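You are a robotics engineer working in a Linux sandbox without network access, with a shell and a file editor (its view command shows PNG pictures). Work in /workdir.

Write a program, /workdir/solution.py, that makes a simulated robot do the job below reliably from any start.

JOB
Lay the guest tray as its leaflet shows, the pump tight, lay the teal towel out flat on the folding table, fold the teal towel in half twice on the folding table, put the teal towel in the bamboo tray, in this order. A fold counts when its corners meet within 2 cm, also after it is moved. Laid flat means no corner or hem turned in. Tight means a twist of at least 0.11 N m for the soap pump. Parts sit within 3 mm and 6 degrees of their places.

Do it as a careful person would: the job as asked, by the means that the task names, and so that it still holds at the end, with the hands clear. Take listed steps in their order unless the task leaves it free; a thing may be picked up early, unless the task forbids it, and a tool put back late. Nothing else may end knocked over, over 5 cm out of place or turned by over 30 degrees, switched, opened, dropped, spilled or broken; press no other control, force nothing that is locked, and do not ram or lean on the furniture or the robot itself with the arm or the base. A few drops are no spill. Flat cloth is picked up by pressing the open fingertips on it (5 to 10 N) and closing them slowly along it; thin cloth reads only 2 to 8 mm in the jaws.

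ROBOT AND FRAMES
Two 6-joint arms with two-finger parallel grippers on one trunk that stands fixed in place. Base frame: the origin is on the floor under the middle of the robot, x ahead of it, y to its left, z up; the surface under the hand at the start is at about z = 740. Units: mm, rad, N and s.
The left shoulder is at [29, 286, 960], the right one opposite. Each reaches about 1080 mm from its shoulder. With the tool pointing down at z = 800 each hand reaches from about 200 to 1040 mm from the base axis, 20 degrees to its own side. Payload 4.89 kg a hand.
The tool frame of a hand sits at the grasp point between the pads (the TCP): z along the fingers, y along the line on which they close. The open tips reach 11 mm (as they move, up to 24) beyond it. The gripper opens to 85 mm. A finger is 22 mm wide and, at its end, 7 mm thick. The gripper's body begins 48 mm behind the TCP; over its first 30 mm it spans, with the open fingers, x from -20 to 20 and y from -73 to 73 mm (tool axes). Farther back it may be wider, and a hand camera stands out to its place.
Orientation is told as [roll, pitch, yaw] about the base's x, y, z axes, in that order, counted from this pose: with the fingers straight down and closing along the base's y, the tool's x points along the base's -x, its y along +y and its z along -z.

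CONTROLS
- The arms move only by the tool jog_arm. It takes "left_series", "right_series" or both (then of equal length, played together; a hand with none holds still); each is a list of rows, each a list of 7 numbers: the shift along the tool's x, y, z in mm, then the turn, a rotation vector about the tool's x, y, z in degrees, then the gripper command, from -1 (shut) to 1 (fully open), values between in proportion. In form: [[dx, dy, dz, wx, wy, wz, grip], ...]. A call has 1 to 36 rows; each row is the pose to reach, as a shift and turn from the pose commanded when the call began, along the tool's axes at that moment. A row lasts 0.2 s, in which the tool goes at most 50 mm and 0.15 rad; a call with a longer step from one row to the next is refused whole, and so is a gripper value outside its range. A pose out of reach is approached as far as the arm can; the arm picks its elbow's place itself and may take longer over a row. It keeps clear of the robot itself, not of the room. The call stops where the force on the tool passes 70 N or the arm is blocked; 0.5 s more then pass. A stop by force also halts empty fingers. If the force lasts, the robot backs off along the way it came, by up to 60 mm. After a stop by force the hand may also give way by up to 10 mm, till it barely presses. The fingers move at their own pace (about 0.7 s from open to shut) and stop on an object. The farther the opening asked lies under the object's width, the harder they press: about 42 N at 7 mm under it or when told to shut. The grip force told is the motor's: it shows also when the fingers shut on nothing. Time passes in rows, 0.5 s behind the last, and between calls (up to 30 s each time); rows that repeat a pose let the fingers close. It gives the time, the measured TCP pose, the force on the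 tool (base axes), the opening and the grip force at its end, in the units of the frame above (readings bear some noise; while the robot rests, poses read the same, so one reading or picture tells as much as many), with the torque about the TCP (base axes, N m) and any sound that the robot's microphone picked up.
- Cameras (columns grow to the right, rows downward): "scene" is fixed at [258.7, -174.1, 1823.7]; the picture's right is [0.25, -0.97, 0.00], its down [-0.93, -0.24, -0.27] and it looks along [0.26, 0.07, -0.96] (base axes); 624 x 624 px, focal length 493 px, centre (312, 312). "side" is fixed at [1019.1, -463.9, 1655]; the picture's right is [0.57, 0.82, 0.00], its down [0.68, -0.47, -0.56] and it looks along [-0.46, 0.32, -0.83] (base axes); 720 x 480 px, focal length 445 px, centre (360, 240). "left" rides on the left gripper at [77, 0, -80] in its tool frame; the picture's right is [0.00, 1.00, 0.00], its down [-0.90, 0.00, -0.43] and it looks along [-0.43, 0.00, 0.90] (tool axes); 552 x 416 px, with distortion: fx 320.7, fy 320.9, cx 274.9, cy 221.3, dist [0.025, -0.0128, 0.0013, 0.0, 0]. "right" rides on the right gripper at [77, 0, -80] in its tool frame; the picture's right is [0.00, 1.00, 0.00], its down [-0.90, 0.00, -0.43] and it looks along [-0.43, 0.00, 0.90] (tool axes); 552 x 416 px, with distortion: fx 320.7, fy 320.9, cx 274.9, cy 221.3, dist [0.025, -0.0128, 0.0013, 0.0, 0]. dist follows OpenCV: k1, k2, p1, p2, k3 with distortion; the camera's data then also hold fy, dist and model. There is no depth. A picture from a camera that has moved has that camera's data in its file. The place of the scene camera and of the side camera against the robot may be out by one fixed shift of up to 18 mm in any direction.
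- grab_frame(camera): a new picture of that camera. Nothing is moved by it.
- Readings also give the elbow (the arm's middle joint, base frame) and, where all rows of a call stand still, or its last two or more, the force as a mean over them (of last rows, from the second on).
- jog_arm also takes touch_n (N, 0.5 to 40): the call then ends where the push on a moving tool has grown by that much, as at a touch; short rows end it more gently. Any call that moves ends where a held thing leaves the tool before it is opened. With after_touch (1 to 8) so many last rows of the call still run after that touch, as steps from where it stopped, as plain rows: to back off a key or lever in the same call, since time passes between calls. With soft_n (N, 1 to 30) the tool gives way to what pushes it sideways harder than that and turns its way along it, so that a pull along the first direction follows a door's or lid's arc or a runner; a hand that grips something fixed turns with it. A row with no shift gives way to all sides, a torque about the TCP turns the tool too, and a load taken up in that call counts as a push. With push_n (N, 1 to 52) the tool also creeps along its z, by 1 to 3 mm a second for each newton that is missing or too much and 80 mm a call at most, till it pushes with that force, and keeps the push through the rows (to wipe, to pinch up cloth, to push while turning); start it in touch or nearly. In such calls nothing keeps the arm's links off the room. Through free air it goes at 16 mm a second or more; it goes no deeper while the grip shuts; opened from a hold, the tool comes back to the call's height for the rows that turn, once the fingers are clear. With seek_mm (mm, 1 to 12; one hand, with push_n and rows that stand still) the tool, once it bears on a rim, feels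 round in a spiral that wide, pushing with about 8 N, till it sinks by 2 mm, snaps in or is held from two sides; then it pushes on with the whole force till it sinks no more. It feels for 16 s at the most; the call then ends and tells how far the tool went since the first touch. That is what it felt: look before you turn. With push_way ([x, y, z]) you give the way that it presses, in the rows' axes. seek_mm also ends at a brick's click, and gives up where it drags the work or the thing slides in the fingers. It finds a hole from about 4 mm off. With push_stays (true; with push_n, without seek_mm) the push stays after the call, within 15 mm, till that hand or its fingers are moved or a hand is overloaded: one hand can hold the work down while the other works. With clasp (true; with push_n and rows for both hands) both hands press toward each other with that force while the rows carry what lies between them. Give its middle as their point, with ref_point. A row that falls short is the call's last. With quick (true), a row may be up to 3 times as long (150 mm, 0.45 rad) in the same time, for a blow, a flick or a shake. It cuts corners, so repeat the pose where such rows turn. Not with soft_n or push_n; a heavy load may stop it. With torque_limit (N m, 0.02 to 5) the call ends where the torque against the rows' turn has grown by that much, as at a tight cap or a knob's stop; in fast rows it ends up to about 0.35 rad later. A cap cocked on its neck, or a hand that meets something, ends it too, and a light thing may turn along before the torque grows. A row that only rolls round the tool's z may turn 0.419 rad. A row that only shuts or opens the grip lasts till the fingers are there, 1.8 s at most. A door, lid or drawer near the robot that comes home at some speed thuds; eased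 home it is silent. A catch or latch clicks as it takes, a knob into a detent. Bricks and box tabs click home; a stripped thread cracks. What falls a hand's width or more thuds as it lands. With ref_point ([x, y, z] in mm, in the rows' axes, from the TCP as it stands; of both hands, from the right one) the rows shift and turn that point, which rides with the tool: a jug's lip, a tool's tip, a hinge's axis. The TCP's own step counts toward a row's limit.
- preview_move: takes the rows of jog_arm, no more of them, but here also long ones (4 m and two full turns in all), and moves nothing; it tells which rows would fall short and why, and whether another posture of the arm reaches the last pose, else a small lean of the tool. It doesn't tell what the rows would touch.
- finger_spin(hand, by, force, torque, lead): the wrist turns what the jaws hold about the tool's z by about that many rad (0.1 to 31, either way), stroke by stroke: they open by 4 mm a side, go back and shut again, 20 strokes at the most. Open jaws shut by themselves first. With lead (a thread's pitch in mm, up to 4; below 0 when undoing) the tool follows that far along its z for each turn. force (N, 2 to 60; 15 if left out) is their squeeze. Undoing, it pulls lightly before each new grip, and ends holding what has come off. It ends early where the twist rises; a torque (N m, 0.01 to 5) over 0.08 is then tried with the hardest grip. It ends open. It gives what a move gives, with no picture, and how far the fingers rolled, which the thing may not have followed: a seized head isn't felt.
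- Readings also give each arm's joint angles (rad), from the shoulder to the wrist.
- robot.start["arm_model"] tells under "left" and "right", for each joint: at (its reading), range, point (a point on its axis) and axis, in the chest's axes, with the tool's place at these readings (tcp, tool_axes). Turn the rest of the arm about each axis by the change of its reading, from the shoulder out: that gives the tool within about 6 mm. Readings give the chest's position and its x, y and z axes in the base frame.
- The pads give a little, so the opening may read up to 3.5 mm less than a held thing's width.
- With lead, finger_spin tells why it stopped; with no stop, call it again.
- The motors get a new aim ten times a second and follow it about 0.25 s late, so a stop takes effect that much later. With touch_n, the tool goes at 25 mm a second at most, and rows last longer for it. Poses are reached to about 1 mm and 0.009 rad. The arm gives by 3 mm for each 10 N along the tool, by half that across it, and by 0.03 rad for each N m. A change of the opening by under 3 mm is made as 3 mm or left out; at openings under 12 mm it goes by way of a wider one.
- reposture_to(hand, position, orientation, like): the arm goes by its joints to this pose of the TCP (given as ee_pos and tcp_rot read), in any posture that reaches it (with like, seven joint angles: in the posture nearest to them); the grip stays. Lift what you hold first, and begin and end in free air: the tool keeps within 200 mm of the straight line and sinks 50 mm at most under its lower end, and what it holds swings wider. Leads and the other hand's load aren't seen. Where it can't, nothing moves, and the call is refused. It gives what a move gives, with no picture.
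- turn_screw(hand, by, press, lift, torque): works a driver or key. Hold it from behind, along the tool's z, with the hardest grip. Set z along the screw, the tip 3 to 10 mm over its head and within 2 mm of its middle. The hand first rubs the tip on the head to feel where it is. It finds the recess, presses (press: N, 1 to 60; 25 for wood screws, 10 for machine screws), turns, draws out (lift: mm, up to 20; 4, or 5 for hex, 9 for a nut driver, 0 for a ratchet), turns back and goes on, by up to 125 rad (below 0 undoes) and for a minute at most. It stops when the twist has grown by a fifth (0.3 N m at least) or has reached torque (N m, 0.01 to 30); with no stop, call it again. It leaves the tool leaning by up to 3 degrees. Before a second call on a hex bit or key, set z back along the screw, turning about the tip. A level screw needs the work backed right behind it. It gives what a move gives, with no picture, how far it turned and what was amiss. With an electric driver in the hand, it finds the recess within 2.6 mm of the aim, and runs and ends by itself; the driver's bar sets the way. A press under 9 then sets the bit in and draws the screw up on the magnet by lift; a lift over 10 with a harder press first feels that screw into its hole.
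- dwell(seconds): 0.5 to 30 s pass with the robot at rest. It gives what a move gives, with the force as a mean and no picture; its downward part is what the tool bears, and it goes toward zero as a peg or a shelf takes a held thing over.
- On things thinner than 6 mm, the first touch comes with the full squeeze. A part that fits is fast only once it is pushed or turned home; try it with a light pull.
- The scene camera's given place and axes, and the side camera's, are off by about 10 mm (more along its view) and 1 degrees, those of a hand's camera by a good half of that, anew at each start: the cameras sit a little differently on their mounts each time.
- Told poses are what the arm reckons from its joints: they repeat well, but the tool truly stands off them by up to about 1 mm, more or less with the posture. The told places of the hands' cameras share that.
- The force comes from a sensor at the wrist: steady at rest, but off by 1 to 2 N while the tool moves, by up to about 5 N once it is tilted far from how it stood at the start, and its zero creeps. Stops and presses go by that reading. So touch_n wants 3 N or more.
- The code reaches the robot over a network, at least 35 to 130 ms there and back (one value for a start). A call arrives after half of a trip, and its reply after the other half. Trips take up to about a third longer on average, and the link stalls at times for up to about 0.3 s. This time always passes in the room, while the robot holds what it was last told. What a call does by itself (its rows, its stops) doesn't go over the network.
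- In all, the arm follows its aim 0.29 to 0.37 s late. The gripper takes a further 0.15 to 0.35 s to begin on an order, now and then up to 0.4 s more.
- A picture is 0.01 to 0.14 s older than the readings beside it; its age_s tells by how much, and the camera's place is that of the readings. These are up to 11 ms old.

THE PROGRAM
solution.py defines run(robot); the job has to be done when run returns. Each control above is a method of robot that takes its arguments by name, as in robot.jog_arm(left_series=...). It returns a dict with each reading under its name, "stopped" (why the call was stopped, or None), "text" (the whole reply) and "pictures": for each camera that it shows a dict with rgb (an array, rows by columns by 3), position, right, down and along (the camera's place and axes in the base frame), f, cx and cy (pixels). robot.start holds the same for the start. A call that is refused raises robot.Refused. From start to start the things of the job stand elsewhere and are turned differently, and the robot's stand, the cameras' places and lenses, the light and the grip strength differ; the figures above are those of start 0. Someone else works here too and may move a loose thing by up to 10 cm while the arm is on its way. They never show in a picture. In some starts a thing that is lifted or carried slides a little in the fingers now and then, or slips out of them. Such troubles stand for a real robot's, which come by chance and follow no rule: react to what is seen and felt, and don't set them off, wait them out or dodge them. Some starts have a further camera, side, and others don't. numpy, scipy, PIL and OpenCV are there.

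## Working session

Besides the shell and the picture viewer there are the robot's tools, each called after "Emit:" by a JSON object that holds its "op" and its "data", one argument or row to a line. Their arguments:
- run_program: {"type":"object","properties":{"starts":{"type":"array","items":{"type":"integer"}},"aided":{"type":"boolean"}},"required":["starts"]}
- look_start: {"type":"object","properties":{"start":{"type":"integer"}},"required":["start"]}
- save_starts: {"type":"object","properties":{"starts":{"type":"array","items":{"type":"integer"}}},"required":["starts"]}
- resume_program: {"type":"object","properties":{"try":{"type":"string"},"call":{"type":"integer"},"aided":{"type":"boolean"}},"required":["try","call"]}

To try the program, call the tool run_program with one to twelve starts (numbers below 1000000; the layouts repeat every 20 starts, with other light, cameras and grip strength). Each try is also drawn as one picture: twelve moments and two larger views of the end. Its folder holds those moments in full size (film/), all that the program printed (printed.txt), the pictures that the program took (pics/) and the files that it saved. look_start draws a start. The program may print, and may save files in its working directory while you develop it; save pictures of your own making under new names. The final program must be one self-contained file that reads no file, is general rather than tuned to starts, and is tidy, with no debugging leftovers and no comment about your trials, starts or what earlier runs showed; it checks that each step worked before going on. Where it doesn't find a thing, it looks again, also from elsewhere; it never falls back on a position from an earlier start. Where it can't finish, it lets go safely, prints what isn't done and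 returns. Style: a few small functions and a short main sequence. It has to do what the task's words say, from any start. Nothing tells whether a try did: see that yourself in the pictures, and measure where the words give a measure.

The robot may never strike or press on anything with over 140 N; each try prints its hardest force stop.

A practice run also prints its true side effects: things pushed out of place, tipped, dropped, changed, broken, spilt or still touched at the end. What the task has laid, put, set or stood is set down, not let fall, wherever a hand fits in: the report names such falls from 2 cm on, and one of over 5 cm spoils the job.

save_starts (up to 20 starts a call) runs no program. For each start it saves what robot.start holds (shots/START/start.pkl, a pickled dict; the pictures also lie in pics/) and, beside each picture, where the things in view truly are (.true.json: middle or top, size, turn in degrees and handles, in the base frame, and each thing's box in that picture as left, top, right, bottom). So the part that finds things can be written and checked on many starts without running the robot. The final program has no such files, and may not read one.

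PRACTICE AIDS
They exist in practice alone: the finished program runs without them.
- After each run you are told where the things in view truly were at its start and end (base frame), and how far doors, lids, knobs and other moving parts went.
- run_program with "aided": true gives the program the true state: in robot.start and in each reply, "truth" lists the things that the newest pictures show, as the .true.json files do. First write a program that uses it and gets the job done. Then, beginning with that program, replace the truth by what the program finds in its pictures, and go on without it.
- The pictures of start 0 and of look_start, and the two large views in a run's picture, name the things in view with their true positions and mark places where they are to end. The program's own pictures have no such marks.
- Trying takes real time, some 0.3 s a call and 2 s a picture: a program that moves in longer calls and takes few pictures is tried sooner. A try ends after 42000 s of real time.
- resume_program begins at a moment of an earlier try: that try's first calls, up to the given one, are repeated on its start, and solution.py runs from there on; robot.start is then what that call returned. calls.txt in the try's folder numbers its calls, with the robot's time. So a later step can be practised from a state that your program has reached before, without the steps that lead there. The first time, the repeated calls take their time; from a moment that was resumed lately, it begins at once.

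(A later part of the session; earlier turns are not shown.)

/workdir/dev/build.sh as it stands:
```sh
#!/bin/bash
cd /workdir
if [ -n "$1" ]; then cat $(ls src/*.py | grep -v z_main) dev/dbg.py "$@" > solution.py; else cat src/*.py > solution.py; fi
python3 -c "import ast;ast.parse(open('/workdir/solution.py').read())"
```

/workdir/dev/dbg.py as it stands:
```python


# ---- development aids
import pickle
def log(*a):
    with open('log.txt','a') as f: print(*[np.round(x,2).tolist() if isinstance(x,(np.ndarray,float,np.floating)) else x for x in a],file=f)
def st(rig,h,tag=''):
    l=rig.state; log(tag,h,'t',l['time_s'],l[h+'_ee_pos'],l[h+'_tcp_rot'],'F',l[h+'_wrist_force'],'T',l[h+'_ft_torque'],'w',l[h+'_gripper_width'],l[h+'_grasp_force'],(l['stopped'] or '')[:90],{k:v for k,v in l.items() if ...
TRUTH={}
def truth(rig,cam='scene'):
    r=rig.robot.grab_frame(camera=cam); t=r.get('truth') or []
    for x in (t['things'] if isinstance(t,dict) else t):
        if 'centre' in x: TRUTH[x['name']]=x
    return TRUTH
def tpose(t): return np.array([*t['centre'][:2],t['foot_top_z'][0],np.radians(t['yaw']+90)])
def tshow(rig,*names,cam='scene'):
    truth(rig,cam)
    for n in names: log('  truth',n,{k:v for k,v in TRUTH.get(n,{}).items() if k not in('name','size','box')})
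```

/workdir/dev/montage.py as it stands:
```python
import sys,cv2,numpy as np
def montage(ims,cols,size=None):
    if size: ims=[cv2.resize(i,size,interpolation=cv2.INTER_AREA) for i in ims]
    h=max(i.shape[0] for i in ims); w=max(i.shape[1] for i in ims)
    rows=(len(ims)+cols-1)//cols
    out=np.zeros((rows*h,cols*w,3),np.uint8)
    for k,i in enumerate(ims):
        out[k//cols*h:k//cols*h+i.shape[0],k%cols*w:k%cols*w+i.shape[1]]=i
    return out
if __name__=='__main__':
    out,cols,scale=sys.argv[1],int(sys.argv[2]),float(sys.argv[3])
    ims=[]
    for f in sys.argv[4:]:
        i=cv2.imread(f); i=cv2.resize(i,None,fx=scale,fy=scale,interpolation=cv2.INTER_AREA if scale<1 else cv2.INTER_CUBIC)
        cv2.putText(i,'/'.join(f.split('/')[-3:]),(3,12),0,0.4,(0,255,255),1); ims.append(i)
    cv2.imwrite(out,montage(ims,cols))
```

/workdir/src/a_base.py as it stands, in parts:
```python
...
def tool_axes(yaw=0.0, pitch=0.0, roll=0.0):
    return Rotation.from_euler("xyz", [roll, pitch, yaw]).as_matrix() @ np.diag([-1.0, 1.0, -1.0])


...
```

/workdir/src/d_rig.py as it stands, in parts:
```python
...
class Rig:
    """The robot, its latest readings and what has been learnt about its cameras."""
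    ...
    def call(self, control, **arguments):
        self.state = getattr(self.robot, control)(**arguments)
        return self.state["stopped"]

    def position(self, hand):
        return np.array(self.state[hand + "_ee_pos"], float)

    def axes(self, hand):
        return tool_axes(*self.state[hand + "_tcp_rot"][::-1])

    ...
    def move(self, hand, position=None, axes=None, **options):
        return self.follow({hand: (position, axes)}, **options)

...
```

Emit:
{"op": "run_program", "data": {
  "starts": [0,8,11,6],
  "aided": true
}}

```text
start 0: the program ran to its end; ended at 221 s after 119 calls; force stops 0; side effects: none; picture: runs/009_start0/film.png
truly, at the start (base frame, mm): bamboo tray middle [556.0, -456.0, 750.0], turned -100.0 degrees; square soap bottle middle [571.0, 256.0, 788.0], turned -95.0 degrees; soap dish middle [483.0, 228.0, 757.0], turned -95.0 degrees; guest soap middle [406.0, 235.0, 755.0], turned -95.0 degrees; soap pump middle [556.0, 187.0, 801.0], turned -95.0 degrees; teal towel middle [594.0, -110.0, 764.0], its own corners [[611.0, -95.0, 743.0], [705.0, -64.0, 754.0], [593.0, -188.0, 782.0], [456.0, -43.0, 743.0]], 24% lying open; folding table top [740.0, -330.0, 740.0], turned -90.0 degrees; bamboo tray top [511.0, -448.0, 745.0], turned -100.0 degrees; soap things tray middle [488.0, 228.0, 773.0], turned -95.0 degrees; guest tray leaflet middle [886.0, -125.0, 873.0], turned -100.0 degrees
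truly, at the end (base frame, mm): bamboo tray middle [556.0, -456.0, 750.0], turned -100.0 degrees; square soap bottle middle [675.0, -415.0, 789.0], turned -100.0 degrees; soap dish middle [657.0, -517.0, 758.0], turned -100.0 degrees; guest soap middle [657.0, -518.0, 778.0], turned -100.0 degrees; soap pump middle [973.0, -437.0, 752.0], turned -104.0 degrees; teal towel middle [594.0, -110.0, 764.0], its own corners [[611.0, -95.0, 743.0], [705.0, -64.0, 754.0], [593.0, -188.0, 782.0], [456.0, -43.0, 743.0]], 24% lying open; folding table top [740.0, -330.0, 740.0], turned -90.0 degrees; bamboo tray top [511.0, -448.0, 745.0], turned -100.0 degrees; yellow t-shirt middle [783.0, -901.0, 772.0], its own corners (two of the hem, then the upper outer ends) [[704.0, -905.0, 741.0], [776.0, -897.0, 741.0], [832.0, -1000.0, 741.0], [728.0, -824.0, 741.0]], the middle of its top edge [867.0, -924.0, 745.0], 21% lying open

start 8: the program ran to its end; ended at 246 s after 120 calls; force stops 0; side effects: none; picture: runs/009_start8/film.png
truly, at the start (base frame, mm): bamboo tray middle [500.0, -418.0, 750.0], turned -87.0 degrees; square soap bottle middle [523.0, 293.0, 788.0], turned -90.0 degrees; soap dish middle [439.0, 257.0, 757.0], turned -90.0 degrees; guest soap middle [362.0, 257.0, 755.0], turned -90.0 degrees; soap pump middle [515.0, 223.0, 801.0], turned -90.0 degrees; teal towel middle [530.0, -85.0, 763.0], its own corners [[549.0, -71.0, 743.0], [642.0, -44.0, 753.0], [559.0, -159.0, 787.0], [394.0, -13.0, 743.0]], 23% lying open; folding table top [690.0, -330.0, 740.0], turned -90.0 degrees; bamboo tray top [454.0, -420.0, 745.0], turned -87.0 degrees; soap things tray middle [444.0, 257.0, 773.0], turned -90.0 degrees; guest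 tray leaflet middle [855.0, -139.0, 873.0], turned -99.0 degrees
truly, at the end (base frame, mm): bamboo tray middle [501.0, -415.0, 750.0], turned -87.0 degrees; square soap bottle middle [609.0, -349.0, 789.0], turned -87.0 degrees; soap dish middle [615.0, -452.0, 758.0], turned -87.0 degrees; guest soap middle [612.0, -452.0, 778.0], turned -86.0 degrees; soap pump middle [548.0, -159.0, 752.0], turned 37.0 degrees; teal towel middle [530.0, -86.0, 762.0], its own corners [[549.0, -70.0, 743.0], [643.0, -44.0, 751.0], [556.0, -162.0, 778.0], [394.0, -13.0, 743.0]], 24% lying open; folding table top [690.0, -330.0, 740.0], turned -90.0 degrees; bamboo tray top [455.0, -418.0, 745.0], turned -87.0 degrees; guest tray leaflet middle [855.0, -139.0, 873.0], turned -99.0 degrees

start 11: the program ran to its end; ended at 211 s after 111 calls; force stops 0; side effects: none; picture: runs/009_start11/film.png
truly, at the start (base frame, mm): bamboo tray middle [501.0, -410.0, 750.0], turned -71.0 degrees; square soap bottle middle [535.0, 210.0, 788.0], turned -96.0 degrees; soap dish middle [447.0, 185.0, 757.0], turned -96.0 degrees; guest soap middle [370.0, 193.0, 755.0], turned -96.0 degrees; soap pump middle [519.0, 142.0, 801.0], turned -96.0 degrees; teal towel middle [495.0, -97.0, 761.0], its own corners [[513.0, -93.0, 743.0], [615.0, -90.0, 754.0], [463.0, -63.0, 778.0], [368.0, -5.0, 743.0]], 24% lying open; folding table top [690.0, -380.0, 740.0], turned -90.0 degrees; bamboo tray top [457.0, -425.0, 745.0], turned -71.0 degrees; guest tray leaflet middle [847.0, -173.0, 873.0], turned -90.0 degrees; soap things tray middle [452.0, 184.0, 773.0], turned -96.0 degrees
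truly, at the end (base frame, mm): bamboo tray middle [504.0, -409.0, 750.0], turned -71.0 degrees; square soap bottle middle [590.0, -316.0, 789.0], turned -71.0 degrees; soap dish middle [622.0, -412.0, 758.0], turned -71.0 degrees; guest soap middle [619.0, -415.0, 778.0], turned -71.0 degrees; soap pump middle [594.0, -311.0, 829.0], turned 139.0 degrees; teal towel middle [495.0, -97.0, 761.0], its own corners [[513.0, -93.0, 743.0], [615.0, -90.0, 754.0], [463.0, -63.0, 778.0], [368.0, -5.0, 743.0]], 24% lying open; folding table top [690.0, -380.0, 740.0], turned -90.0 degrees; bamboo tray top [461.0, -425.0, 745.0], turned -71.0 degrees; guest tray leaflet middle [847.0, -173.0, 873.0], turned -90.0 degrees

start 6: the program ran to its end; ended at 213 s after 121 calls; force stops 0; side effects: none; picture: runs/009_start6/film.png
truly, at the start (base frame, mm): bamboo tray middle [458.0, -281.0, 750.0], turned -67.0 degrees; square soap bottle middle [471.0, 373.0, 788.0], turned -90.0 degrees; soap dish middle [386.0, 338.0, 757.0], turned -90.0 degrees; guest soap middle [309.0, 337.0, 755.0], turned -90.0 degrees; soap pump middle [463.0, 303.0, 801.0], turned -90.0 degrees; teal towel middle [455.0, 84.0, 761.0], its own corners [[472.0, 89.0, 743.0], [575.0, 89.0, 754.0], [423.0, 119.0, 780.0], [326.0, 177.0, 743.0]], 24% lying open; folding table top [640.0, -230.0, 740.0], turned -90.0 degrees; bamboo tray top [416.0, -299.0, 745.0], turned -67.0 degrees; guest tray leaflet middle [772.0, -28.0, 873.0], turned -91.0 degrees; soap things tray middle [391.0, 338.0, 773.0], turned -90.0 degrees
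truly, at the end (base frame, mm): bamboo tray middle [458.0, -284.0, 750.0], turned -67.0 degrees; square soap bottle middle [536.0, -185.0, 789.0], turned -67.0 degrees; soap dish middle [576.0, -279.0, 758.0], turned -67.0 degrees; guest soap middle [575.0, -277.0, 778.0], turned -66.0 degrees; soap pump middle [516.0, 28.0, 767.0], turned 159.0 degrees; teal towel middle [454.0, 93.0, 761.0], its own corners [[471.0, 96.0, 743.0], [562.0, 138.0, 751.0], [418.0, 121.0, 779.0], [326.0, 177.0, 743.0]], 25% lying open; folding table top [640.0, -230.0, 740.0], turned -90.0 degrees; bamboo tray top [415.0, -302.0, 745.0], turned -67.0 degrees; guest tray leaflet middle [772.0, -28.0, 873.0], turned -91.0 degrees
```

```bash
cd /workdir; cut -c1-260 runs/009_start0/log.txt; ls runs/009_start0/pics/*.png | tr '\n' ' '
```

```text
tray [545.21, -466.2, 740.0, -0.18]
cal [555.69, -455.42, 740.0, -0.17] 1.0 [2.26, 0.58, 5.28, -0.01, 0.01, -0.01]
  truth bamboo tray {'centre': [556.0, -456.0, 750.0], 'yaw': -100.0, 'tilt': 0, 'foot_top_z': [740.0, 760.0]}
  truth square soap bottle {'centre': [571.0, 256.0, 788.0], 'yaw': -95.0, 'tilt': 0, 'foot_top_z': [744.0, 832.0]}
  truth soap pump {'centre': [556.0, 187.0, 801.0], 'yaw': -95.0, 'tilt': 0, 'foot_top_z': [754.0, 848.0]}
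square soap bottle [571.0, 256.0, 744.0, -0.09] [570.75, 256.92, 744.0, -0.08]
around right t 28.2 [571.5, 256.6, 813.3] [0.01, 0.005, -0.078] F [0.1, 0.5, 1.0] T [-0.06, 0.01, 0.02] w 66.0 0.0  
shut right t 30.3 [571.5, 256.4, 813.2] [0.012, 0.005, -0.078] F [-0.2, 0.3, 0.6] T [-0.06, -0.03, 0.0] w 43.9 41.2  
up right t 31.6 [570.8, 256.4, 924.2] [0.01, 0.005, -0.078] F [-0.3, -0.2, -1.0] T [0.01, -0.06, 0.01] w 43.9 41.5  
over right t 38.5 [675.7, -415.5, 835.8] [-0.003, 0.005, -0.167] F [0.3, -0.1, -1.0] T [0.02, 0.05, 0.03] w 43.9 41.9  
down right t 40.4 [675.5, -415.2, 814.5] [0.0, -0.002, -0.176] F [0.3, -1.2, 1.7] T [0.06, 0.0, 0.04] w 43.9 41.2 stopped in row 1 (right hand): the force on the tool changed by as much as was asked; the  
open right t 41.8 [675.5, -415.1, 814.5] [0.002, -0.002, -0.176] F [-0.1, -0.6, 1.6] T [0.09, -0.02, 0.02] w 59.6 0.1  
  truth square soap bottle {'centre': [675.0, -415.0, 789.0], 'yaw': -100.0, 'tilt': 0, 'foot_top_z': [745.0, 833.0]}
  truth bamboo tray {'centre': [556.0, -456.0, 750.0], 'yaw': -100.0, 'tilt': 0, 'foot_top_z': [740.0, 760.0]}
around right t 52.9 [556.7, 184.9, 829.9] [0.003, 0.002, -0.124] F [0.2, -0.8, 0.7] T [0.12, 0.03, 0.01] w 52.4 0.1  
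shut right t 55.0 [556.9, 184.8, 829.8] [0.0, 0.0, -0.124] F [0.7, -1.1, 1.2] T [0.18, 0.12, 0.01] w 29.9 40.8  
up right t 56.4 [557.3, 185.2, 940.0] [0.0, 0.0, -0.124] F [-0.1, -0.4, -0.6] T [0.05, -0.01, -0.01] w 29.9 41.5  
in right t 64.3 [675.2, -414.7, 908.8] [0.0, 0.0, -0.18] F [-0.4, -0.3, 0.9] T [0.08, -0.03, 0.02] w 29.9 41.3 stopped in row 1 (right hand): the force on the tool changed by as much as was asked; the  
  truth soap pump {'centre': [675.0, -415.0, 880.0], 'yaw': -100.0, 'tilt': 0, 'foot_top_z': [833.0, 927.0]}
turned right t 67.0 [675.5, -415.2, 908.9] [0.009, -0.003, -2.536] F [1.1, -1.2, 5.1] T [-0.11, -0.04, 0.08] w 29.9 41.4  

  truth soap pump {'centre': [973.0, -438.0, 752.0], 'yaw': -104.0, 'tilt': 90, 'foot_top_z': [728.0, 775.0]}
  truth square soap bottle {'centre': [675.0, -415.0, 789.0], 'yaw': -100.0, 'tilt': 0, 'foot_top_z': [745.0, 833.0]}
regrip right t 80.6 [675.3, -415.0, 908.8] [0.002, -0.002, 0.607] F [0.4, -0.1, 0.4] T [0.0, 0.06, 0.01] w 0.0 34.0  
turned right t 83.1 [675.8, -415.3, 894.6] [-0.002, 0.002, -1.744] F [-0.1, -0.3, 0.5] T [0.04, -0.02, 0.0] w 0.0 33.6  

  truth soap pump {'centre': [973.0, -437.0, 752.0], 'yaw': -104.0, 'tilt': 90, 'foot_top_z': [728.0, 775.0]}
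  truth square soap bottle {'centre': [675.0, -415.0, 789.0], 'yaw': -100.0, 'tilt': 0, 'foot_top_z': [745.0, 833.0]}
regrip right t 98.0 [675.9, -415.5, 895.1] [-0.009, 0.003, 1.398] F [0.1, -0.8, 0.5] T [0.11, 0.02, 0.02] w 0.0 33.8  
turned right t 100.6 [675.9, -415.1, 884.0] [0.001, -0.005, -0.958] F [0.4, -0.5, 0.6] T [0.06, 0.06, 0.01] w 0.0 33.9  

  truth soap pump {'centre': [973.0, -437.0, 752.0], 'yaw': -104.0, 'tilt': 90, 'foot_top_z': [728.0, 775.0]}
  truth square soap bottle {'centre': [675.0, -415.0, 789.0], 'yaw': -100.0, 'tilt': 0, 'foot_top_z': [745.0, 833.0]}
regrip right t 115.3 [675.9, -414.6, 884.5] [0.0, -0.002, 2.178] F [-0.3, -0.4, 0.7] T [0.05, -0.04, 0.0] w 0.0 33.5  
turned right t 117.8 [675.7, -414.5, 874.5] [0.006, -0.002, -0.176] F [0.1, -0.3, 1.3] T [0.05, 0.0, 0.02] w 0.0 33.7  

  truth soap pump {'centre': [973.0, -437.0, 752.0], 'yaw': -104.0, 'tilt': 90, 'foot_top_z': [728.0, 775.0]}
  truth square soap bottle {'centre': [675.0, -415.0, 789.0], 'yaw': -100.0, 'tilt': 0, 'foot_top_z': [745.0, 833.0]}
regrip right t 132.5 [673.8, -419.1, 885.6] [-0.014, 0.004, 3.002] F [-0.4, -0.7, 0.5] T [0.08, -0.05, 0.02] w 0.0 30.1  
soap dish [483.0, 228.0, 744.0, -0.09] [482.55, 228.79, 744.0, -0.08]
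around right t 152.6 [482.8, 228.9, 778.5] [0.002, 0.002, 1.487] F [0.0, -0.2, 0.7] T [0.03, 0.0, 0.02] w 75.9 0.1  
shut right t 154.8 [482.8, 228.8, 778.4] [0.002, 0.002, 1.487] F [0.1, -0.7, 0.9] T [0.08, 0.05, 0.03] w 54.1 42.1  
up right t 156.1 [482.3, 228.3, 887.8] [0.003, 0.002, 1.487] F [0.4, -0.5, -1.0] T [0.06, 0.05, 0.01] w 54.1 41.3  
over right t 164.8 [657.3, -515.9, 797.2] [-0.003, 0.005, 1.4] F [0.0, -0.9, -0.7] T [0.13, 0.0, 0.03] w 54.1 40.9  
down right t 166.5 [657.9, -515.7, 781.9] [0.0, -0.004, 1.391] F [0.3, -0.5, 1.0] T [0.11, 0.07, 0.02] w 54.1 41.7 stopped in row 1 (right hand): the force on the tool changed by as much as was asked; the  
open right t 167.8 [657.8, -515.6, 781.9] [-0.002, -0.004, 1.391] F [0.2, -0.7, 0.5] T [0.1, 0.04, 0.01] w 70.4 0.1  
guest soap [406.0, 234.0, 744.0, -0.09] [405.62, 235.78, 744.0, -0.09]
around right t 181.0 [405.5, 235.8, 769.7] [0.002, 0.002, 1.485] F [-0.1, -0.6, 1.0] T [0.06, 0.01, 0.0] w 60.5 0.1  
shut right t 183.1 [406.0, 235.8, 769.9] [0.002, 0.002, 1.485] F [-0.5, -0.7, 0.4] T [0.05, -0.02, 0.0] w 38.0 41.6  
up right t 184.4 [406.1, 235.5, 879.8] [0.002, 0.002, 1.485] F [0.8, -0.5, -0.4] T [0.07, 0.1, 0.0] w 38.0 41.5  
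over right t 195.0 [657.7, -516.2, 802.4] [0.002, -0.005, 1.405] F [0.6, -0.8, -0.1] T [0.11, 0.07, 0.0] w 38.0 41.9  
down right t 196.2 [657.5, -515.0, 796.3] [0.002, 0.0, 1.403] F [0.0, -0.5, 1.3] T [0.09, 0.03, 0.03] w 38.0 41.8 stopped in row 1 (right hand): the force on the tool changed by as much as was asked; the  
seek right t 213.6 [658.0, -516.2, 795.9] [0.0, 0.004, 1.395] F [1.3, 1.9, 8.4] T [-0.14, 0.0, 0.03] w 38.0 41.5  
time_s: 213.6
left_ee_pos: [450.2, 600.4, 1150.2]
left_tcp_rot: [0.0, 0.0, 0.0]
left_wrist_force: [-0.3, 0.5, -0.3]
left_mean force: [-0.3, 0.46, -0.34]
left_ft_torque: [-0.05, -0.02, -0.01]
left_gripper_width: 85.1
left_grasp_force: 0.0
left_joint angles: [-0.749, -0.197, 0.0, 1.73, 1.532, 1.571, -0.75]
left_elbow: [3.9, 357.8, 1376.9]
right_ee_pos: [658.0, -516.2, 795.9]
right_tcp_rot: [0.0, 0.004, 1.395]
right_wrist_force: [1.3, 1.9, 8.4]
right_mean force: [0.17, -0.57, 7.99]
right_ft_torque: [-0.14, 0.0, 0.03]
right_gripper_width: 38.0
right_grasp_force: 41.5
right_joint angles: [-0.38, 0.
down right t 214.6 [657.2, -516.6, 795.8] [0.002, 0.0, 1.395] F [0.3, -0.5, 2.0] T [-0.03, -0.04, 0.02] w 38.0 41.5 stopped in row 1 (right hand): the force on the tool changed by as much as was asked; the  
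open right t 216.2 [656.9, -516.6, 795.7] [0.005, -0.005, 1.402] F [0.6, -0.4, 0.3] T [0.05, 0.11, -0.01] w 54.1 0.0  
  truth soap dish {'centre': [657.0, -517.0, 758.0], 'yaw': -100.0, 'tilt': 0, 'foot_top_z': [745.0, 772.0]}
  truth guest soap {'centre': [657.0, -518.0, 778.0], 'yaw': -100.0, 'tilt': 0, 'foot_top_z': [767.0, 789.0]}
  truth soap pump {'centre': [973.0, -437.0, 752.0], 'yaw': -104.0, 'tilt': 90, 'foot_top_z': [728.0, 775.0]}
  truth square soap bottle {'centre': [675.0, -415.0, 789.0], 'yaw': -100.0, 'tilt': 0, 'foot_top_z': [745.0, 833.0]}
  truth bamboo tray {'centre': [556.0, -456.0, 750.0], 'yaw': -100.0, 'tilt': 0, 'foot_top_z': [740.0, 760.0]}
runs/009_start0/pics/000_left.png runs/009_start0/pics/000_right.png runs/009_start0/pics/000_scene.png runs/009_start0/pics/000_side.png runs/009_start0/pics/002_right.png runs/009_start0/pics/005_right.png runs/009_start0/pics/008_right.png runs/009_start0/pics/010_right.png runs/009_start0/pics/013_right.png runs/009_start0/pics/014_scene.png runs/009_start0/pics/018_right.png runs/009_start0/pics/035_right.png runs/009_start0/pics/040_right.png runs/009_start0/pics/047_right.png runs/009_start0/pics/053_right.png runs/009_start0/pics/055_right.png runs/009_start0/pics/056_scene.png runs/009_start0/pics/061_right.png runs/009_start0/pics/071_right.png runs/009_start0/pics/083_right.png runs/009_start0/pics/094_right.png runs/009_start0/pics/105_right.png runs/009_start0/pics/125_right.png runs/009_start0/pics/145_right.png 
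```

```bash
cd /workdir; for s in 8 11 6; do grep -A12 -m1 '^in ' runs/009_start$s/log.txt | cut -c1-200; grep -B8 -m1 '^in ' runs/009_start$s/log.txt | cut -c1-200 | head -8; echo; done; python3 dev/montage.py view/m.png 3 1.0 runs/009_start0/pics/{040,047,053,055}_right.png $(ls runs/009_start11/pics/*right.png | sed -n 11,13p)
```

```text
in right t 70.9 [607.1, -352.3, 908.8] [0.003, 0.0, 0.059] F [0.1, -0.1, 1.1] T [0.08, 0.01, 0.0] w 29.5 26.1 stopped in row 1 (right hand): the force on the tool changed by as much as was asked; the 
  truth soap pump {'centre': [608.0, -351.0, 880.0], 'yaw': -93.0, 'tilt': 1, 'foot_top_z': [833.0, 927.0]}
turned right t 73.9 [608.2, -353.0, 909.1] [0.009, -0.002, -2.304] F [1.3, 0.0, 6.3] T [-0.13, -0.09, 0.0] w 29.5 25.6  

  truth soap pump {'centre': [541.0, -169.0, 761.0], 'yaw': -53.0, 'tilt': 104, 'foot_top_z': [734.0, 787.0]}
  truth square soap bottle {'centre': [609.0, -352.0, 789.0], 'yaw': -87.0, 'tilt': 0, 'foot_top_z': [745.0, 833.0]}
regrip right t 89.8 [606.5, -351.5, 909.4] [-0.002, 0.002, 0.843] F [-0.3, 0.2, 0.1] T [-0.01, -0.03, -0.01] w 0.0 20.9  
turned right t 92.5 [607.0, -351.4, 895.2] [-0.005, 0.002, -1.518] F [-0.1, 0.2, 0.4] T [0.0, 0.0, 0.0] w 0.0 21.1  

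  truth soap pump {'centre': [548.0, -159.0, 752.0], 'yaw': 37.0, 'tilt': 90, 'foot_top_z': [728.0, 775.0]}
  truth square soap bottle {'centre': [609.0, -352.0, 789.0], 'yaw': -87.0, 'tilt': 0, 'foot_top_z': [745.0, 833.0]}
regrip right t 107.9 [606.7, -351.8, 895.0] [0.001, 0.0, 1.622] F [-0.2, -0.2, 0.5] T [0.04, -0.01, 0.0] w 0.0 16.1  
turned right t 110.5 [607.3, -352.0, 879.3] [0.002, 0.0, -0.737] F [-0.2, 0.2, 0.3] T [-0.02, -0.01, 0.0] w 0.0 16.5  
right_joint angles: [-0.12, 0
down right t 45.3 [607.9, -351.9, 809.1] [-0.002, -0.005, 0.056] F [0.0, 0.4, 0.6] T [-0.03, -0.01, 0.0] w 43.9 25.6 stopped in row 1 (right hand): the force on the tool changed by as much as was aske
open right t 46.9 [607.9, -351.9, 809.1] [-0.002, -0.005, 0.056] F [-0.1, 0.2, 0.3] T [-0.01, 0.0, -0.01] w 59.5 0.0  
  truth square soap bottle {'centre': [609.0, -352.0, 789.0], 'yaw': -87.0, 'tilt': 0, 'foot_top_z': [745.0, 833.0]}
  truth bamboo tray {'centre': [501.0, -418.0, 750.0], 'yaw': -87.0, 'tilt': 0, 'foot_top_z': [740.0, 760.0]}
around right t 59.9 [514.7, 222.1, 829.7] [0.005, 0.002, 0.023] F [0.3, 0.2, 0.2] T [-0.02, 0.06, 0.0] w 52.4 0.0  
shut right t 61.5 [514.6, 222.1, 830.1] [0.004, 0.002, 0.023] F [-0.2, 0.1, 0.7] T [0.0, 0.0, -0.01] w 30.0 26.0  
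up right t 62.9 [514.8, 222.7, 939.8] [0.004, 0.004, 0.023] F [-0.1, 0.2, -0.6] T [-0.02, 0.02, -0.02] w 30.0 25.9  

in right t 80.3 [586.0, -317.3, 908.4] [0.002, 0.0, 0.333] F [-0.8, 1.2, 0.1] T [-0.14, -0.11, 0.0] w 30.1 19.5 stopped in row 1 (right hand): the force on the tool changed by as much as was asked; th
  truth soap pump {'centre': [585.0, -318.0, 880.0], 'yaw': -71.0, 'tilt': 1, 'foot_top_z': [833.0, 928.0]}
turned right t 82.9 [585.8, -318.2, 902.0] [0.002, -0.002, -2.026] F [-0.3, 0.6, -0.1] T [-0.09, -0.03, 0.02] w 30.1 19.8  

  truth soap pump {'centre': [587.0, -316.0, 829.0], 'yaw': 154.0, 'tilt': 12, 'foot_top_z': [777.0, 880.0]}
  truth square soap bottle {'centre': [585.0, -321.0, 789.0], 'yaw': -72.0, 'tilt': 0, 'foot_top_z': [745.0, 833.0]}
regrip right t 97.2 [587.1, -316.3, 901.8] [0.005, -0.004, 1.121] F [-0.1, 0.6, 0.4] T [-0.1, -0.01, 0.01] w 0.0 14.7  
turned right t 99.7 [587.2, -316.5, 898.1] [0.002, 0.007, -1.243] F [-0.3, 0.6, 4.5] T [0.03, -0.06, 0.0] w 0.0 10.1  

  truth soap pump {'centre': [589.0, -317.0, 829.0], 'yaw': 140.0, 'tilt': 11, 'foot_top_z': [778.0, 880.0]}
  truth square soap bottle {'centre': [585.0, -321.0, 789.0], 'yaw': -72.0, 'tilt': 0, 'foot_top_z': [745.0, 833.0]}
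regrip right t 118.5 [586.3, -317.0, 901.0] [-0.005, 0.0, 1.904] F [0.6, 1.4, 5.8] T [0.03, -0.07, -0.01] w 0.0 10.3  
turned right t 120.5 [586.0, -316.8, 900.0] [0.004, -0.007, 0.464] F [-0.2, 0.1, -0.1] T [-0.02, -0.01, 0.0] w 0.0 12.6 stopped in row 8 (right hand): the held thing left the tool; the commanded pose 
right_joint angles: [-0.
down right t 58.4 [587.2, -320.6, 809.5] [-0.005, -0.002, 0.305] F [0.7, 0.4, -1.7] T [0.01, -0.11, 0.02] w 43.9 19.7 stopped in row 1 (right hand): the force on the tool changed by as much as was ask
open right t 59.6 [586.4, -320.5, 809.6] [-0.005, 0.0, 0.307] F [0.3, 0.5, 0.2] T [-0.07, 0.06, -0.01] w 59.6 0.1  
  truth square soap bottle {'centre': [585.0, -321.0, 789.0], 'yaw': -72.0, 'tilt': 0, 'foot_top_z': [745.0, 833.0]}
  truth bamboo tray {'centre': [499.0, -411.0, 750.0], 'yaw': -72.0, 'tilt': 0, 'foot_top_z': [740.0, 760.0]}
around right t 69.3 [519.8, 139.9, 829.5] [-0.007, -0.007, -0.11] F [0.4, 0.4, -0.2] T [-0.06, 0.08, 0.01] w 52.4 0.1  
shut right t 72.1 [519.8, 140.1, 829.9] [-0.005, -0.007, -0.11] F [-0.1, 0.1, 2.4] T [-0.01, 0.01, 0.01] w 30.1 19.6  
up right t 73.3 [519.7, 139.9, 938.9] [-0.007, -0.005, -0.11] F [-0.1, 0.6, -1.7] T [-0.11, 0.0, -0.02] w 30.1 19.8  

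in right t 61.3 [534.9, -182.4, 907.8] [0.005, -0.002, 0.412] F [0.8, 0.8, 1.4] T [-0.03, 0.05, 0.01] w 30.0 30.8 stopped in row 1 (right hand): the force on the tool changed by as much as was asked; 
  truth soap pump {'centre': [535.0, -182.0, 880.0], 'yaw': -67.0, 'tilt': 1, 'foot_top_z': [833.0, 927.0]}
turned right t 63.9 [535.7, -182.2, 907.8] [0.005, 0.003, -1.953] F [2.2, -1.1, 4.8] T [-0.19, -0.1, 0.01] w 30.0 30.5  

  truth soap pump {'centre': [516.0, 28.0, 767.0], 'yaw': 159.0, 'tilt': 104, 'foot_top_z': [728.0, 806.0]}
  truth square soap bottle {'centre': [536.0, -182.0, 789.0], 'yaw': -67.0, 'tilt': 0, 'foot_top_z': [745.0, 833.0]}
regrip right t 78.9 [535.1, -182.1, 907.7] [-0.004, -0.004, 1.185] F [0.5, 0.2, 0.1] T [-0.04, 0.08, 0.01] w 0.0 22.6  
turned right t 81.4 [535.5, -182.0, 891.5] [0.007, -0.003, -1.166] F [0.4, 0.1, -0.1] T [-0.01, 0.06, 0.01] w 0.0 22.2  

  truth soap pump {'centre': [516.0, 28.0, 767.0], 'yaw': 159.0, 'tilt': 104, 'foot_top_z': [728.0, 806.0]}
  truth square soap bottle {'centre': [536.0, -182.0, 789.0], 'yaw': -67.0, 'tilt': 0, 'foot_top_z': [745.0, 833.0]}
regrip right t 95.9 [534.9, -182.6, 891.9] [-0.002, -0.003, 1.972] F [0.4, 0.2, -0.2] T [-0.05, 0.05, 0.0] w 0.0 24.1  
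turned right t 98.3 [534.6, -182.4, 876.4] [0.0, -0.001, -0.384] F [0.2, -0.4, 0.3] T [0.04, 0.02, 0.01] w 0.0 23.7  
over right t 37.5 [534.9, -182.1, 836.1] [-0.002, 0.0, 0.401] F [0.2, 0.3, -1.0] T [-0.04, 0.03, -0.01] w 44.0 30.3  
down right t 39.1 [534.7, -182.6, 813.9] [0.0, 0.005, 0.412] F [-0.5, -0.2, 1.5] T [-0.08, 0.14, 0.03] w 44.0 30.5  
open right t 40.3 [534.5, -182.3, 813.1] [0.0, 0.005, 0.412] F [0.0, 0.5, -0.1] T [-0.08, 0.0, 0.0] w 60.8 0.0  
  truth square soap bottle {'centre': [536.0, -182.0, 789.0], 'yaw': -66.0, 'tilt': 0, 'foot_top_z': [745.0, 833.0]}
  truth bamboo tray {'centre': [458.0, -281.0, 750.0], 'yaw': -67.0, 'tilt': 0, 'foot_top_z': [740.0, 760.0]}
around right t 51.6 [462.6, 302.6, 829.2] [0.002, 0.003, -0.003] F [0.5, 0.2, 0.1] T [-0.03, 0.07, 0.0] w 52.4 0.1  
shut right t 53.1 [462.6, 302.5, 829.2] [0.002, 0.003, -0.003] F [0.1, 0.2, 0.1] T [-0.06, 0.02, 0.01] w 30.0 30.8  
up right t 54.4 [462.9, 302.7, 939.8] [0.0, 0.003, -0.003] F [0.6, 0.8, -0.9] T [-0.12, 0.08, -0.03] w 30.0 30.6  
```

View /workdir/view/m.png

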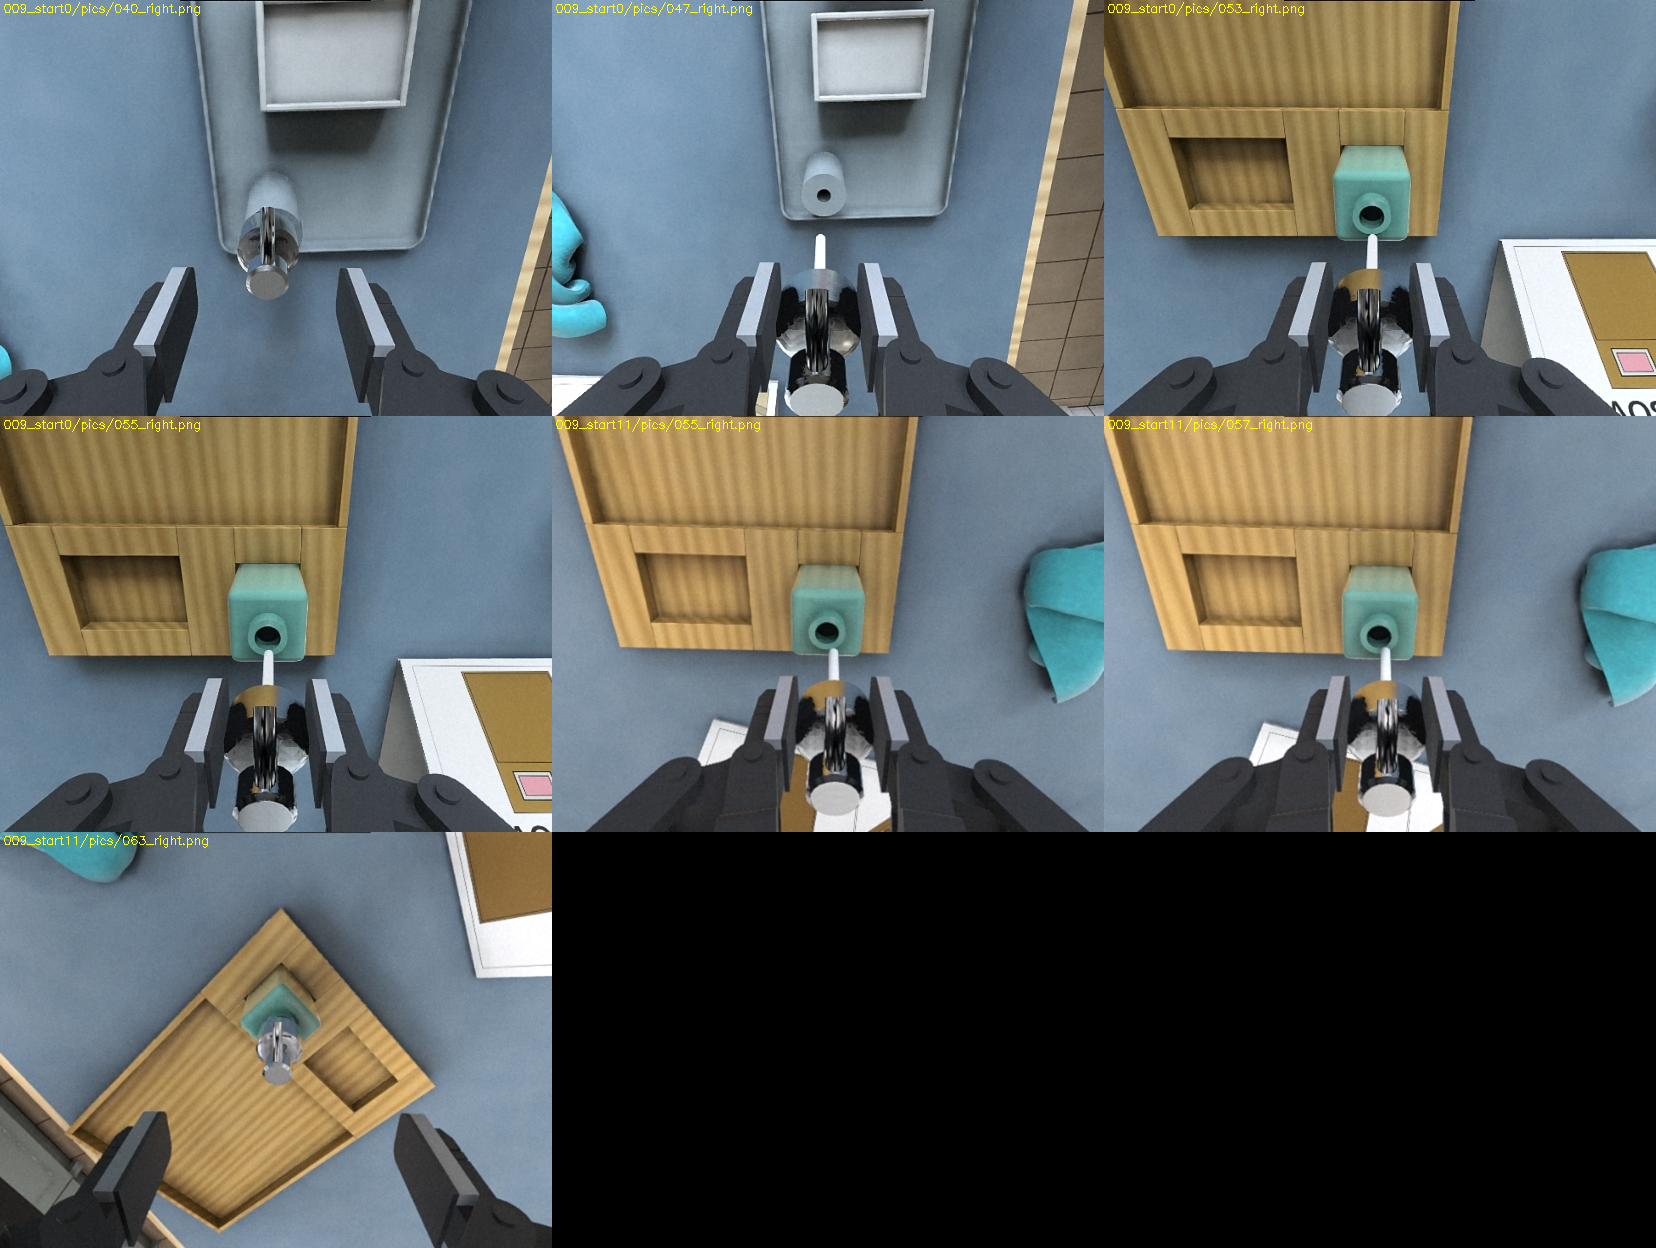

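```bash
cd /workdir; grep -v '^left_\|^right_\|^time' runs/009_start11/log.txt | head -16 | cut -c1-230; sed -n 20,34p runs/009_start0/calls.txt | cut -c1-250
cat > dev/e2.py <<'E'
def run(robot):
    rig=Rig(robot); h='right'
    rig.move('left',[450,600,1150],tool_axes())
    rng=np.random.default_rng(0)
    for k in range(5):
        p=np.array([rng.uniform(450,750),rng.uniform(-500,200),900]); R=tool_axes(rng.uniform(-1,1))
        def e(t): log(t,rig.position(h)-p,Rotation.from_matrix(R.T@rig.axes(h)).as_rotvec()*1000,rig.state['time_s'])
        rig.move(h,p+[0,0,90],R); e('above'); rig.move(h,p,R); e('move')
        hold=lambda n:rig.call('jog_arm',right_series=[[0]*6+[1]]*n)
        hold(1); e('hold'); hold(5); e('hold')
        for i in range(4): rig.move(h,p,R); e('again')
        hold(5); e('hold')
    rig.move(h,[400,-100,900],tool_axes()); rig.move(h,[400,-100,700],touch_n=4); log(rig.state['text'][-900:]); log(rig.state['stopped'])
E
dev/build.sh dev/e2.py
```

```text
tray [497.61, -402.66, 740.0, 0.32]
cal [501.09, -410.01, 740.0, 0.33] 1.0 [-0.79, 1.05, -4.34, -0.0, -0.01, -0.01]
  truth bamboo tray {'centre': [501.0, -410.0, 750.0], 'yaw': -71.0, 'tilt': 0, 'foot_top_z': [740.0, 760.0]}
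  truth square soap bottle {'centre': [535.0, 210.0, 788.0], 'yaw': -96.0, 'tilt': 0, 'foot_top_z': [744.0, 832.0]}
  truth soap pump {'centre': [519.0, 142.0, 801.0], 'yaw': -96.0, 'tilt': 0, 'foot_top_z': [754.0, 848.0]}
square soap bottle [535.0, 210.0, 744.0, -0.1] [535.65, 211.19, 744.0, -0.11]
around right t 27.9 [535.4, 211.1, 817.1] [0.0, 0.002, -0.112] F [-0.3, 3.5, 7.7] T [-0.61, 0.03, -0.03] w 66.4 0.5  
shut right t 30.8 [534.6, 210.4, 813.7] [0.014, -0.001, -0.112] F [-0.1, -0.5, -0.6] T [0.07, 0.0, 0.0] w 43.9 19.7  
up right t 32.1 [535.1, 210.3, 923.8] [0.014, -0.001, -0.112] F [0.3, 0.2, -2.2] T [-0.03, 0.04, -0.01] w 43.9 19.4  
over right t 37.9 [585.7, -317.1, 835.9] [0.002, 0.0, 0.332] F [0.6, -0.7, -2.0] T [0.1, 0.09, 0.0] w 43.9 19.7  
down right t 39.4 [586.3, -316.6, 825.9] [0.002, 0.0, 0.332] F [0.7, -0.2, -1.8] T [0.03, 0.1, -0.01] w 43.9 20.3 stopped in row 1 (right hand): the force on the tool changed by as much as was asked; the  
seek right t 57.4 [587.3, -320.5, 809.7] [-0.003, -0.002, 0.307] F [0.2, 0.1, 6.3] T [0.09, 0.07, 0.03] w 43.9 19.8  
down right t 58.4 [587.2, -320.6, 809.5] [-0.005, -0.002, 0.305] F [0.7, 0.4, -1.7] T [0.01, -0.11, 0.02] w 43.9 19.7 stopped in row 1 (right hand): the force on the tool changed by as much as was asked; the  
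open right t 59.6 [586.4, -320.5, 809.6] [-0.005, 0.0, 0.307] F [0.3, 0.5, 0.2] T [-0.07, 0.06, -0.01] w 59.6 0.1  
  truth square soap bottle {'centre': [585.0, -321.0, 789.0], 'yaw': -72.0, 'tilt': 0, 'foot_top_z': [745.0, 833.0]}
  truth bamboo tray {'centre': [499.0, -411.0, 750.0], 'yaw': -72.0, 'tilt': 0, 'foot_top_z': [740.0, 760.0]}
20 31.6 s jog_arm
21 35.5 s jog_arm
22 36.7 s jog_arm
23 37.6 s jog_arm
24 38.5 s jog_arm
25 40.4 s jog_arm
26 41.8 s jog_arm
27 43.1 s jog_arm
28 43.1 s grab_frame
29 44.9 s jog_arm
30 48.6 s jog_arm
31 49.9 s jog_arm
32 50.0 s grab_frame
33 51.1 s jog_arm
34 52.0 s jog_arm
```

Emit:
{"op": "run_program", "data": {
  "starts": [0]
}}

```text
start 0: the program ran to its end; ended at 74 s after 48 calls; force stops 0; side effects: none; picture: runs/010_start0/film.png
truly, at the start (base frame, mm): bamboo tray middle [556.0, -456.0, 750.0], turned -100.0 degrees; square soap bottle middle [571.0, 256.0, 788.0], turned -95.0 degrees; soap dish middle [483.0, 228.0, 757.0], turned -95.0 degrees; guest soap middle [406.0, 235.0, 755.0], turned -95.0 degrees; soap pump middle [556.0, 187.0, 801.0], turned -95.0 degrees; teal towel middle [594.0, -110.0, 764.0], its own corners [[611.0, -95.0, 743.0], [705.0, -64.0, 754.0], [593.0, -188.0, 782.0], [456.0, -43.0, 743.0]], 24% lying open; folding table top [740.0, -330.0, 740.0], turned -90.0 degrees; bamboo tray top [511.0, -448.0, 745.0], turned -100.0 degrees; soap things tray middle [488.0, 228.0, 773.0], turned -95.0 degrees; guest tray leaflet middle [886.0, -125.0, 873.0], turned -100.0 degrees
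truly, at the end (base frame, mm): bamboo tray middle [556.0, -456.0, 750.0], turned -100.0 degrees; square soap bottle middle [571.0, 256.0, 788.0], turned -95.0 degrees; soap dish middle [483.0, 228.0, 757.0], turned -95.0 degrees; guest soap middle [406.0, 235.0, 755.0], turned -95.0 degrees; soap pump middle [556.0, 187.0, 801.0], turned -95.0 degrees; teal towel middle [594.0, -110.0, 764.0], its own corners [[611.0, -95.0, 743.0], [705.0, -64.0, 754.0], [593.0, -188.0, 782.0], [456.0, -43.0, 743.0]], 24% lying open; folding table top [740.0, -330.0, 740.0], turned -90.0 degrees; bamboo tray top [511.0, -448.0, 745.0], turned -100.0 degrees; soap things tray middle [488.0, 228.0, 773.0], turned -95.0 degrees
```

```bash
cd /workdir; cat runs/010_start0/log.txt
```

```text
above [-0.49, -0.15, 90.0] [4.0, -3.0, -2.05] 5.2
move [1.11, 0.35, 0.1] [-0.01, 4.0, 4.95] 6.6
hold [0.91, 0.35, 0.2] [-0.01, 4.0, 4.95] 7.5
hold [0.91, 0.35, 0.2] [-0.01, 4.0, 4.95] 9.2
again [-0.29, 0.15, 0.0] [-8.0, 1.02, -4.05] 10.1
again [-0.29, 0.25, 0.1] [3.99, -4.01, -4.04] 11.0
again [-0.29, -0.85, 0.1] [-0.01, 3.0, 3.95] 11.9
again [0.61, 0.45, 0.2] [-0.01, 3.0, 3.95] 12.8
hold [0.61, 0.45, 0.2] [-0.01, 3.0, 3.95] 14.5
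above [-1.36, -0.09, 87.2] [7.0, -0.02, -5.49] 18.5
move [-0.06, -0.19, 0.3] [-2.01, 3.0, 3.51] 19.6
hold [0.04, -0.29, 0.6] [-0.01, 3.0, 3.51] 20.5
hold [0.04, -0.29, 0.6] [-0.01, 3.0, 3.51] 22.2
again [-0.26, 0.51, 0.3] [-0.01, 3.0, 3.51] 23.1
again [-0.36, -0.49, -0.6] [-2.01, -8.0, -1.5] 24.0
again [0.64, 1.01, 0.7] [2.01, 5.0, -2.49] 24.9
again [-0.16, -0.29, -0.5] [-7.0, 0.01, -3.49] 25.9
hold [-0.06, -0.29, -0.5] [-7.0, 0.01, -2.49] 27.6
above [-0.59, -0.95, 91.3] [5.0, 0.01, 3.25] 29.7
move [0.21, 0.35, -0.7] [-4.0, -2.0, 1.25] 31.0
hold [0.11, 0.25, -0.5] [-4.0, -2.0, 1.25] 31.9
hold [0.11, 0.25, -0.5] [-4.0, -2.0, 1.25] 33.6
again [0.21, 0.25, 0.6] [-4.0, -2.0, 1.25] 34.5
again [0.41, 0.35, -0.8] [5.0, -3.0, 1.26] 35.5
again [-0.59, 0.05, 0.3] [-1.99, 4.01, -6.75] 36.4
again [0.41, -0.45, -0.2] [-0.0, 3.0, 3.25] 37.3
hold [0.21, -0.45, -0.1] [-0.0, 3.0, 3.25] 39.0
above [-0.12, 0.3, 90.2] [2.0, -5.0, -1.52] 41.7
move [-0.62, 0.3, 0.2] [-9.0, 2.02, -3.51] 43.0
hold [-0.52, 0.4, 0.5] [-9.0, 2.02, -3.51] 43.9
hold [-0.52, 0.4, 0.5] [-9.0, 2.02, -3.51] 45.6
again [0.08, -0.1, -0.1] [3.01, -3.99, 7.48] 46.6
again [0.08, -0.1, -0.1] [0.0, 5.0, -1.52] 47.5
again [-0.02, 0.0, 0.1] [4.0, -4.0, -1.51] 48.4
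again [-0.02, 0.0, -0.1] [0.0, 4.0, -1.52] 49.3
hold [-0.02, 0.0, 0.0] [2.0, 4.0, -1.53] 51.0
above [-1.22, -0.91, 88.8] [2.0, -2.0, 0.31] 54.6
move [0.08, 1.49, 0.5] [-0.0, -4.0, -1.69] 55.8
hold [-0.02, 1.29, 0.5] [0.0, -4.0, 0.31] 56.7
hold [-0.02, 1.29, 0.5] [0.0, -4.0, 0.31] 58.4
again [0.38, -0.51, -0.3] [-0.0, -4.0, -1.69] 59.3
again [0.18, 0.59, -0.1] [-2.0, 5.0, 0.32] 60.2
again [0.18, -0.41, -0.3] [-2.0, -3.0, -1.69] 61.1
again [0.18, 0.39, -0.2] [0.0, -3.0, 0.31] 62.0
hold [0.18, 0.39, -0.2] [0.0, -3.0, 0.31] 63.8
450.3, 600.0, 1150.3]
left_tcp_rot: [0.0, 0.0, 0.0]
left_wrist_force: [-0.4, 0.2, 0.4]
left_ft_torque: [-0.02, -0.06, -0.01]
left_gripper_width: 85.1
left_grasp_force: 0.1
left_joint angles: [-0.749, -0.197, 0.0, 1.73, 1.532, 1.571, -0.75]
left_elbow: [4.1, 357.9, 1377.0]
right_ee_pos: [400.4, -98.9, 751.2]
right_tcp_rot: [-0.007, 0.002, -0.002]
right_wrist_force: [0.1, -0.2, 1.1]
right_ft_torque: [0.07, 0.0, -0.01]
right_gripper_width: 85.1
right_grasp_force: 0.9
right_joint angles: [0.469, 0.433, 0.0, 2.255, 2.684, 1.576, 0.471]
right_elbow: [216.0, -332.8, 1345.9]
right joints allow a turn about the tool's z of: [2.443, -3.491]
chest position: [-0.1, -0.0, 959.9]
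chest axes: [[1.0, 0.0, 0.0], [0.0, 1.0, 0.0], [0.0, 0.0, 1.0]]
stopped in row 4 (right hand): the force on the tool changed by as much as was asked; the commanded pose now lies on the row's line, as far along as the tool got
stopped in row 4 (right hand): the force on the tool changed by as much as was asked; the commanded pose now lies on the row's line, as far along as the tool got
```

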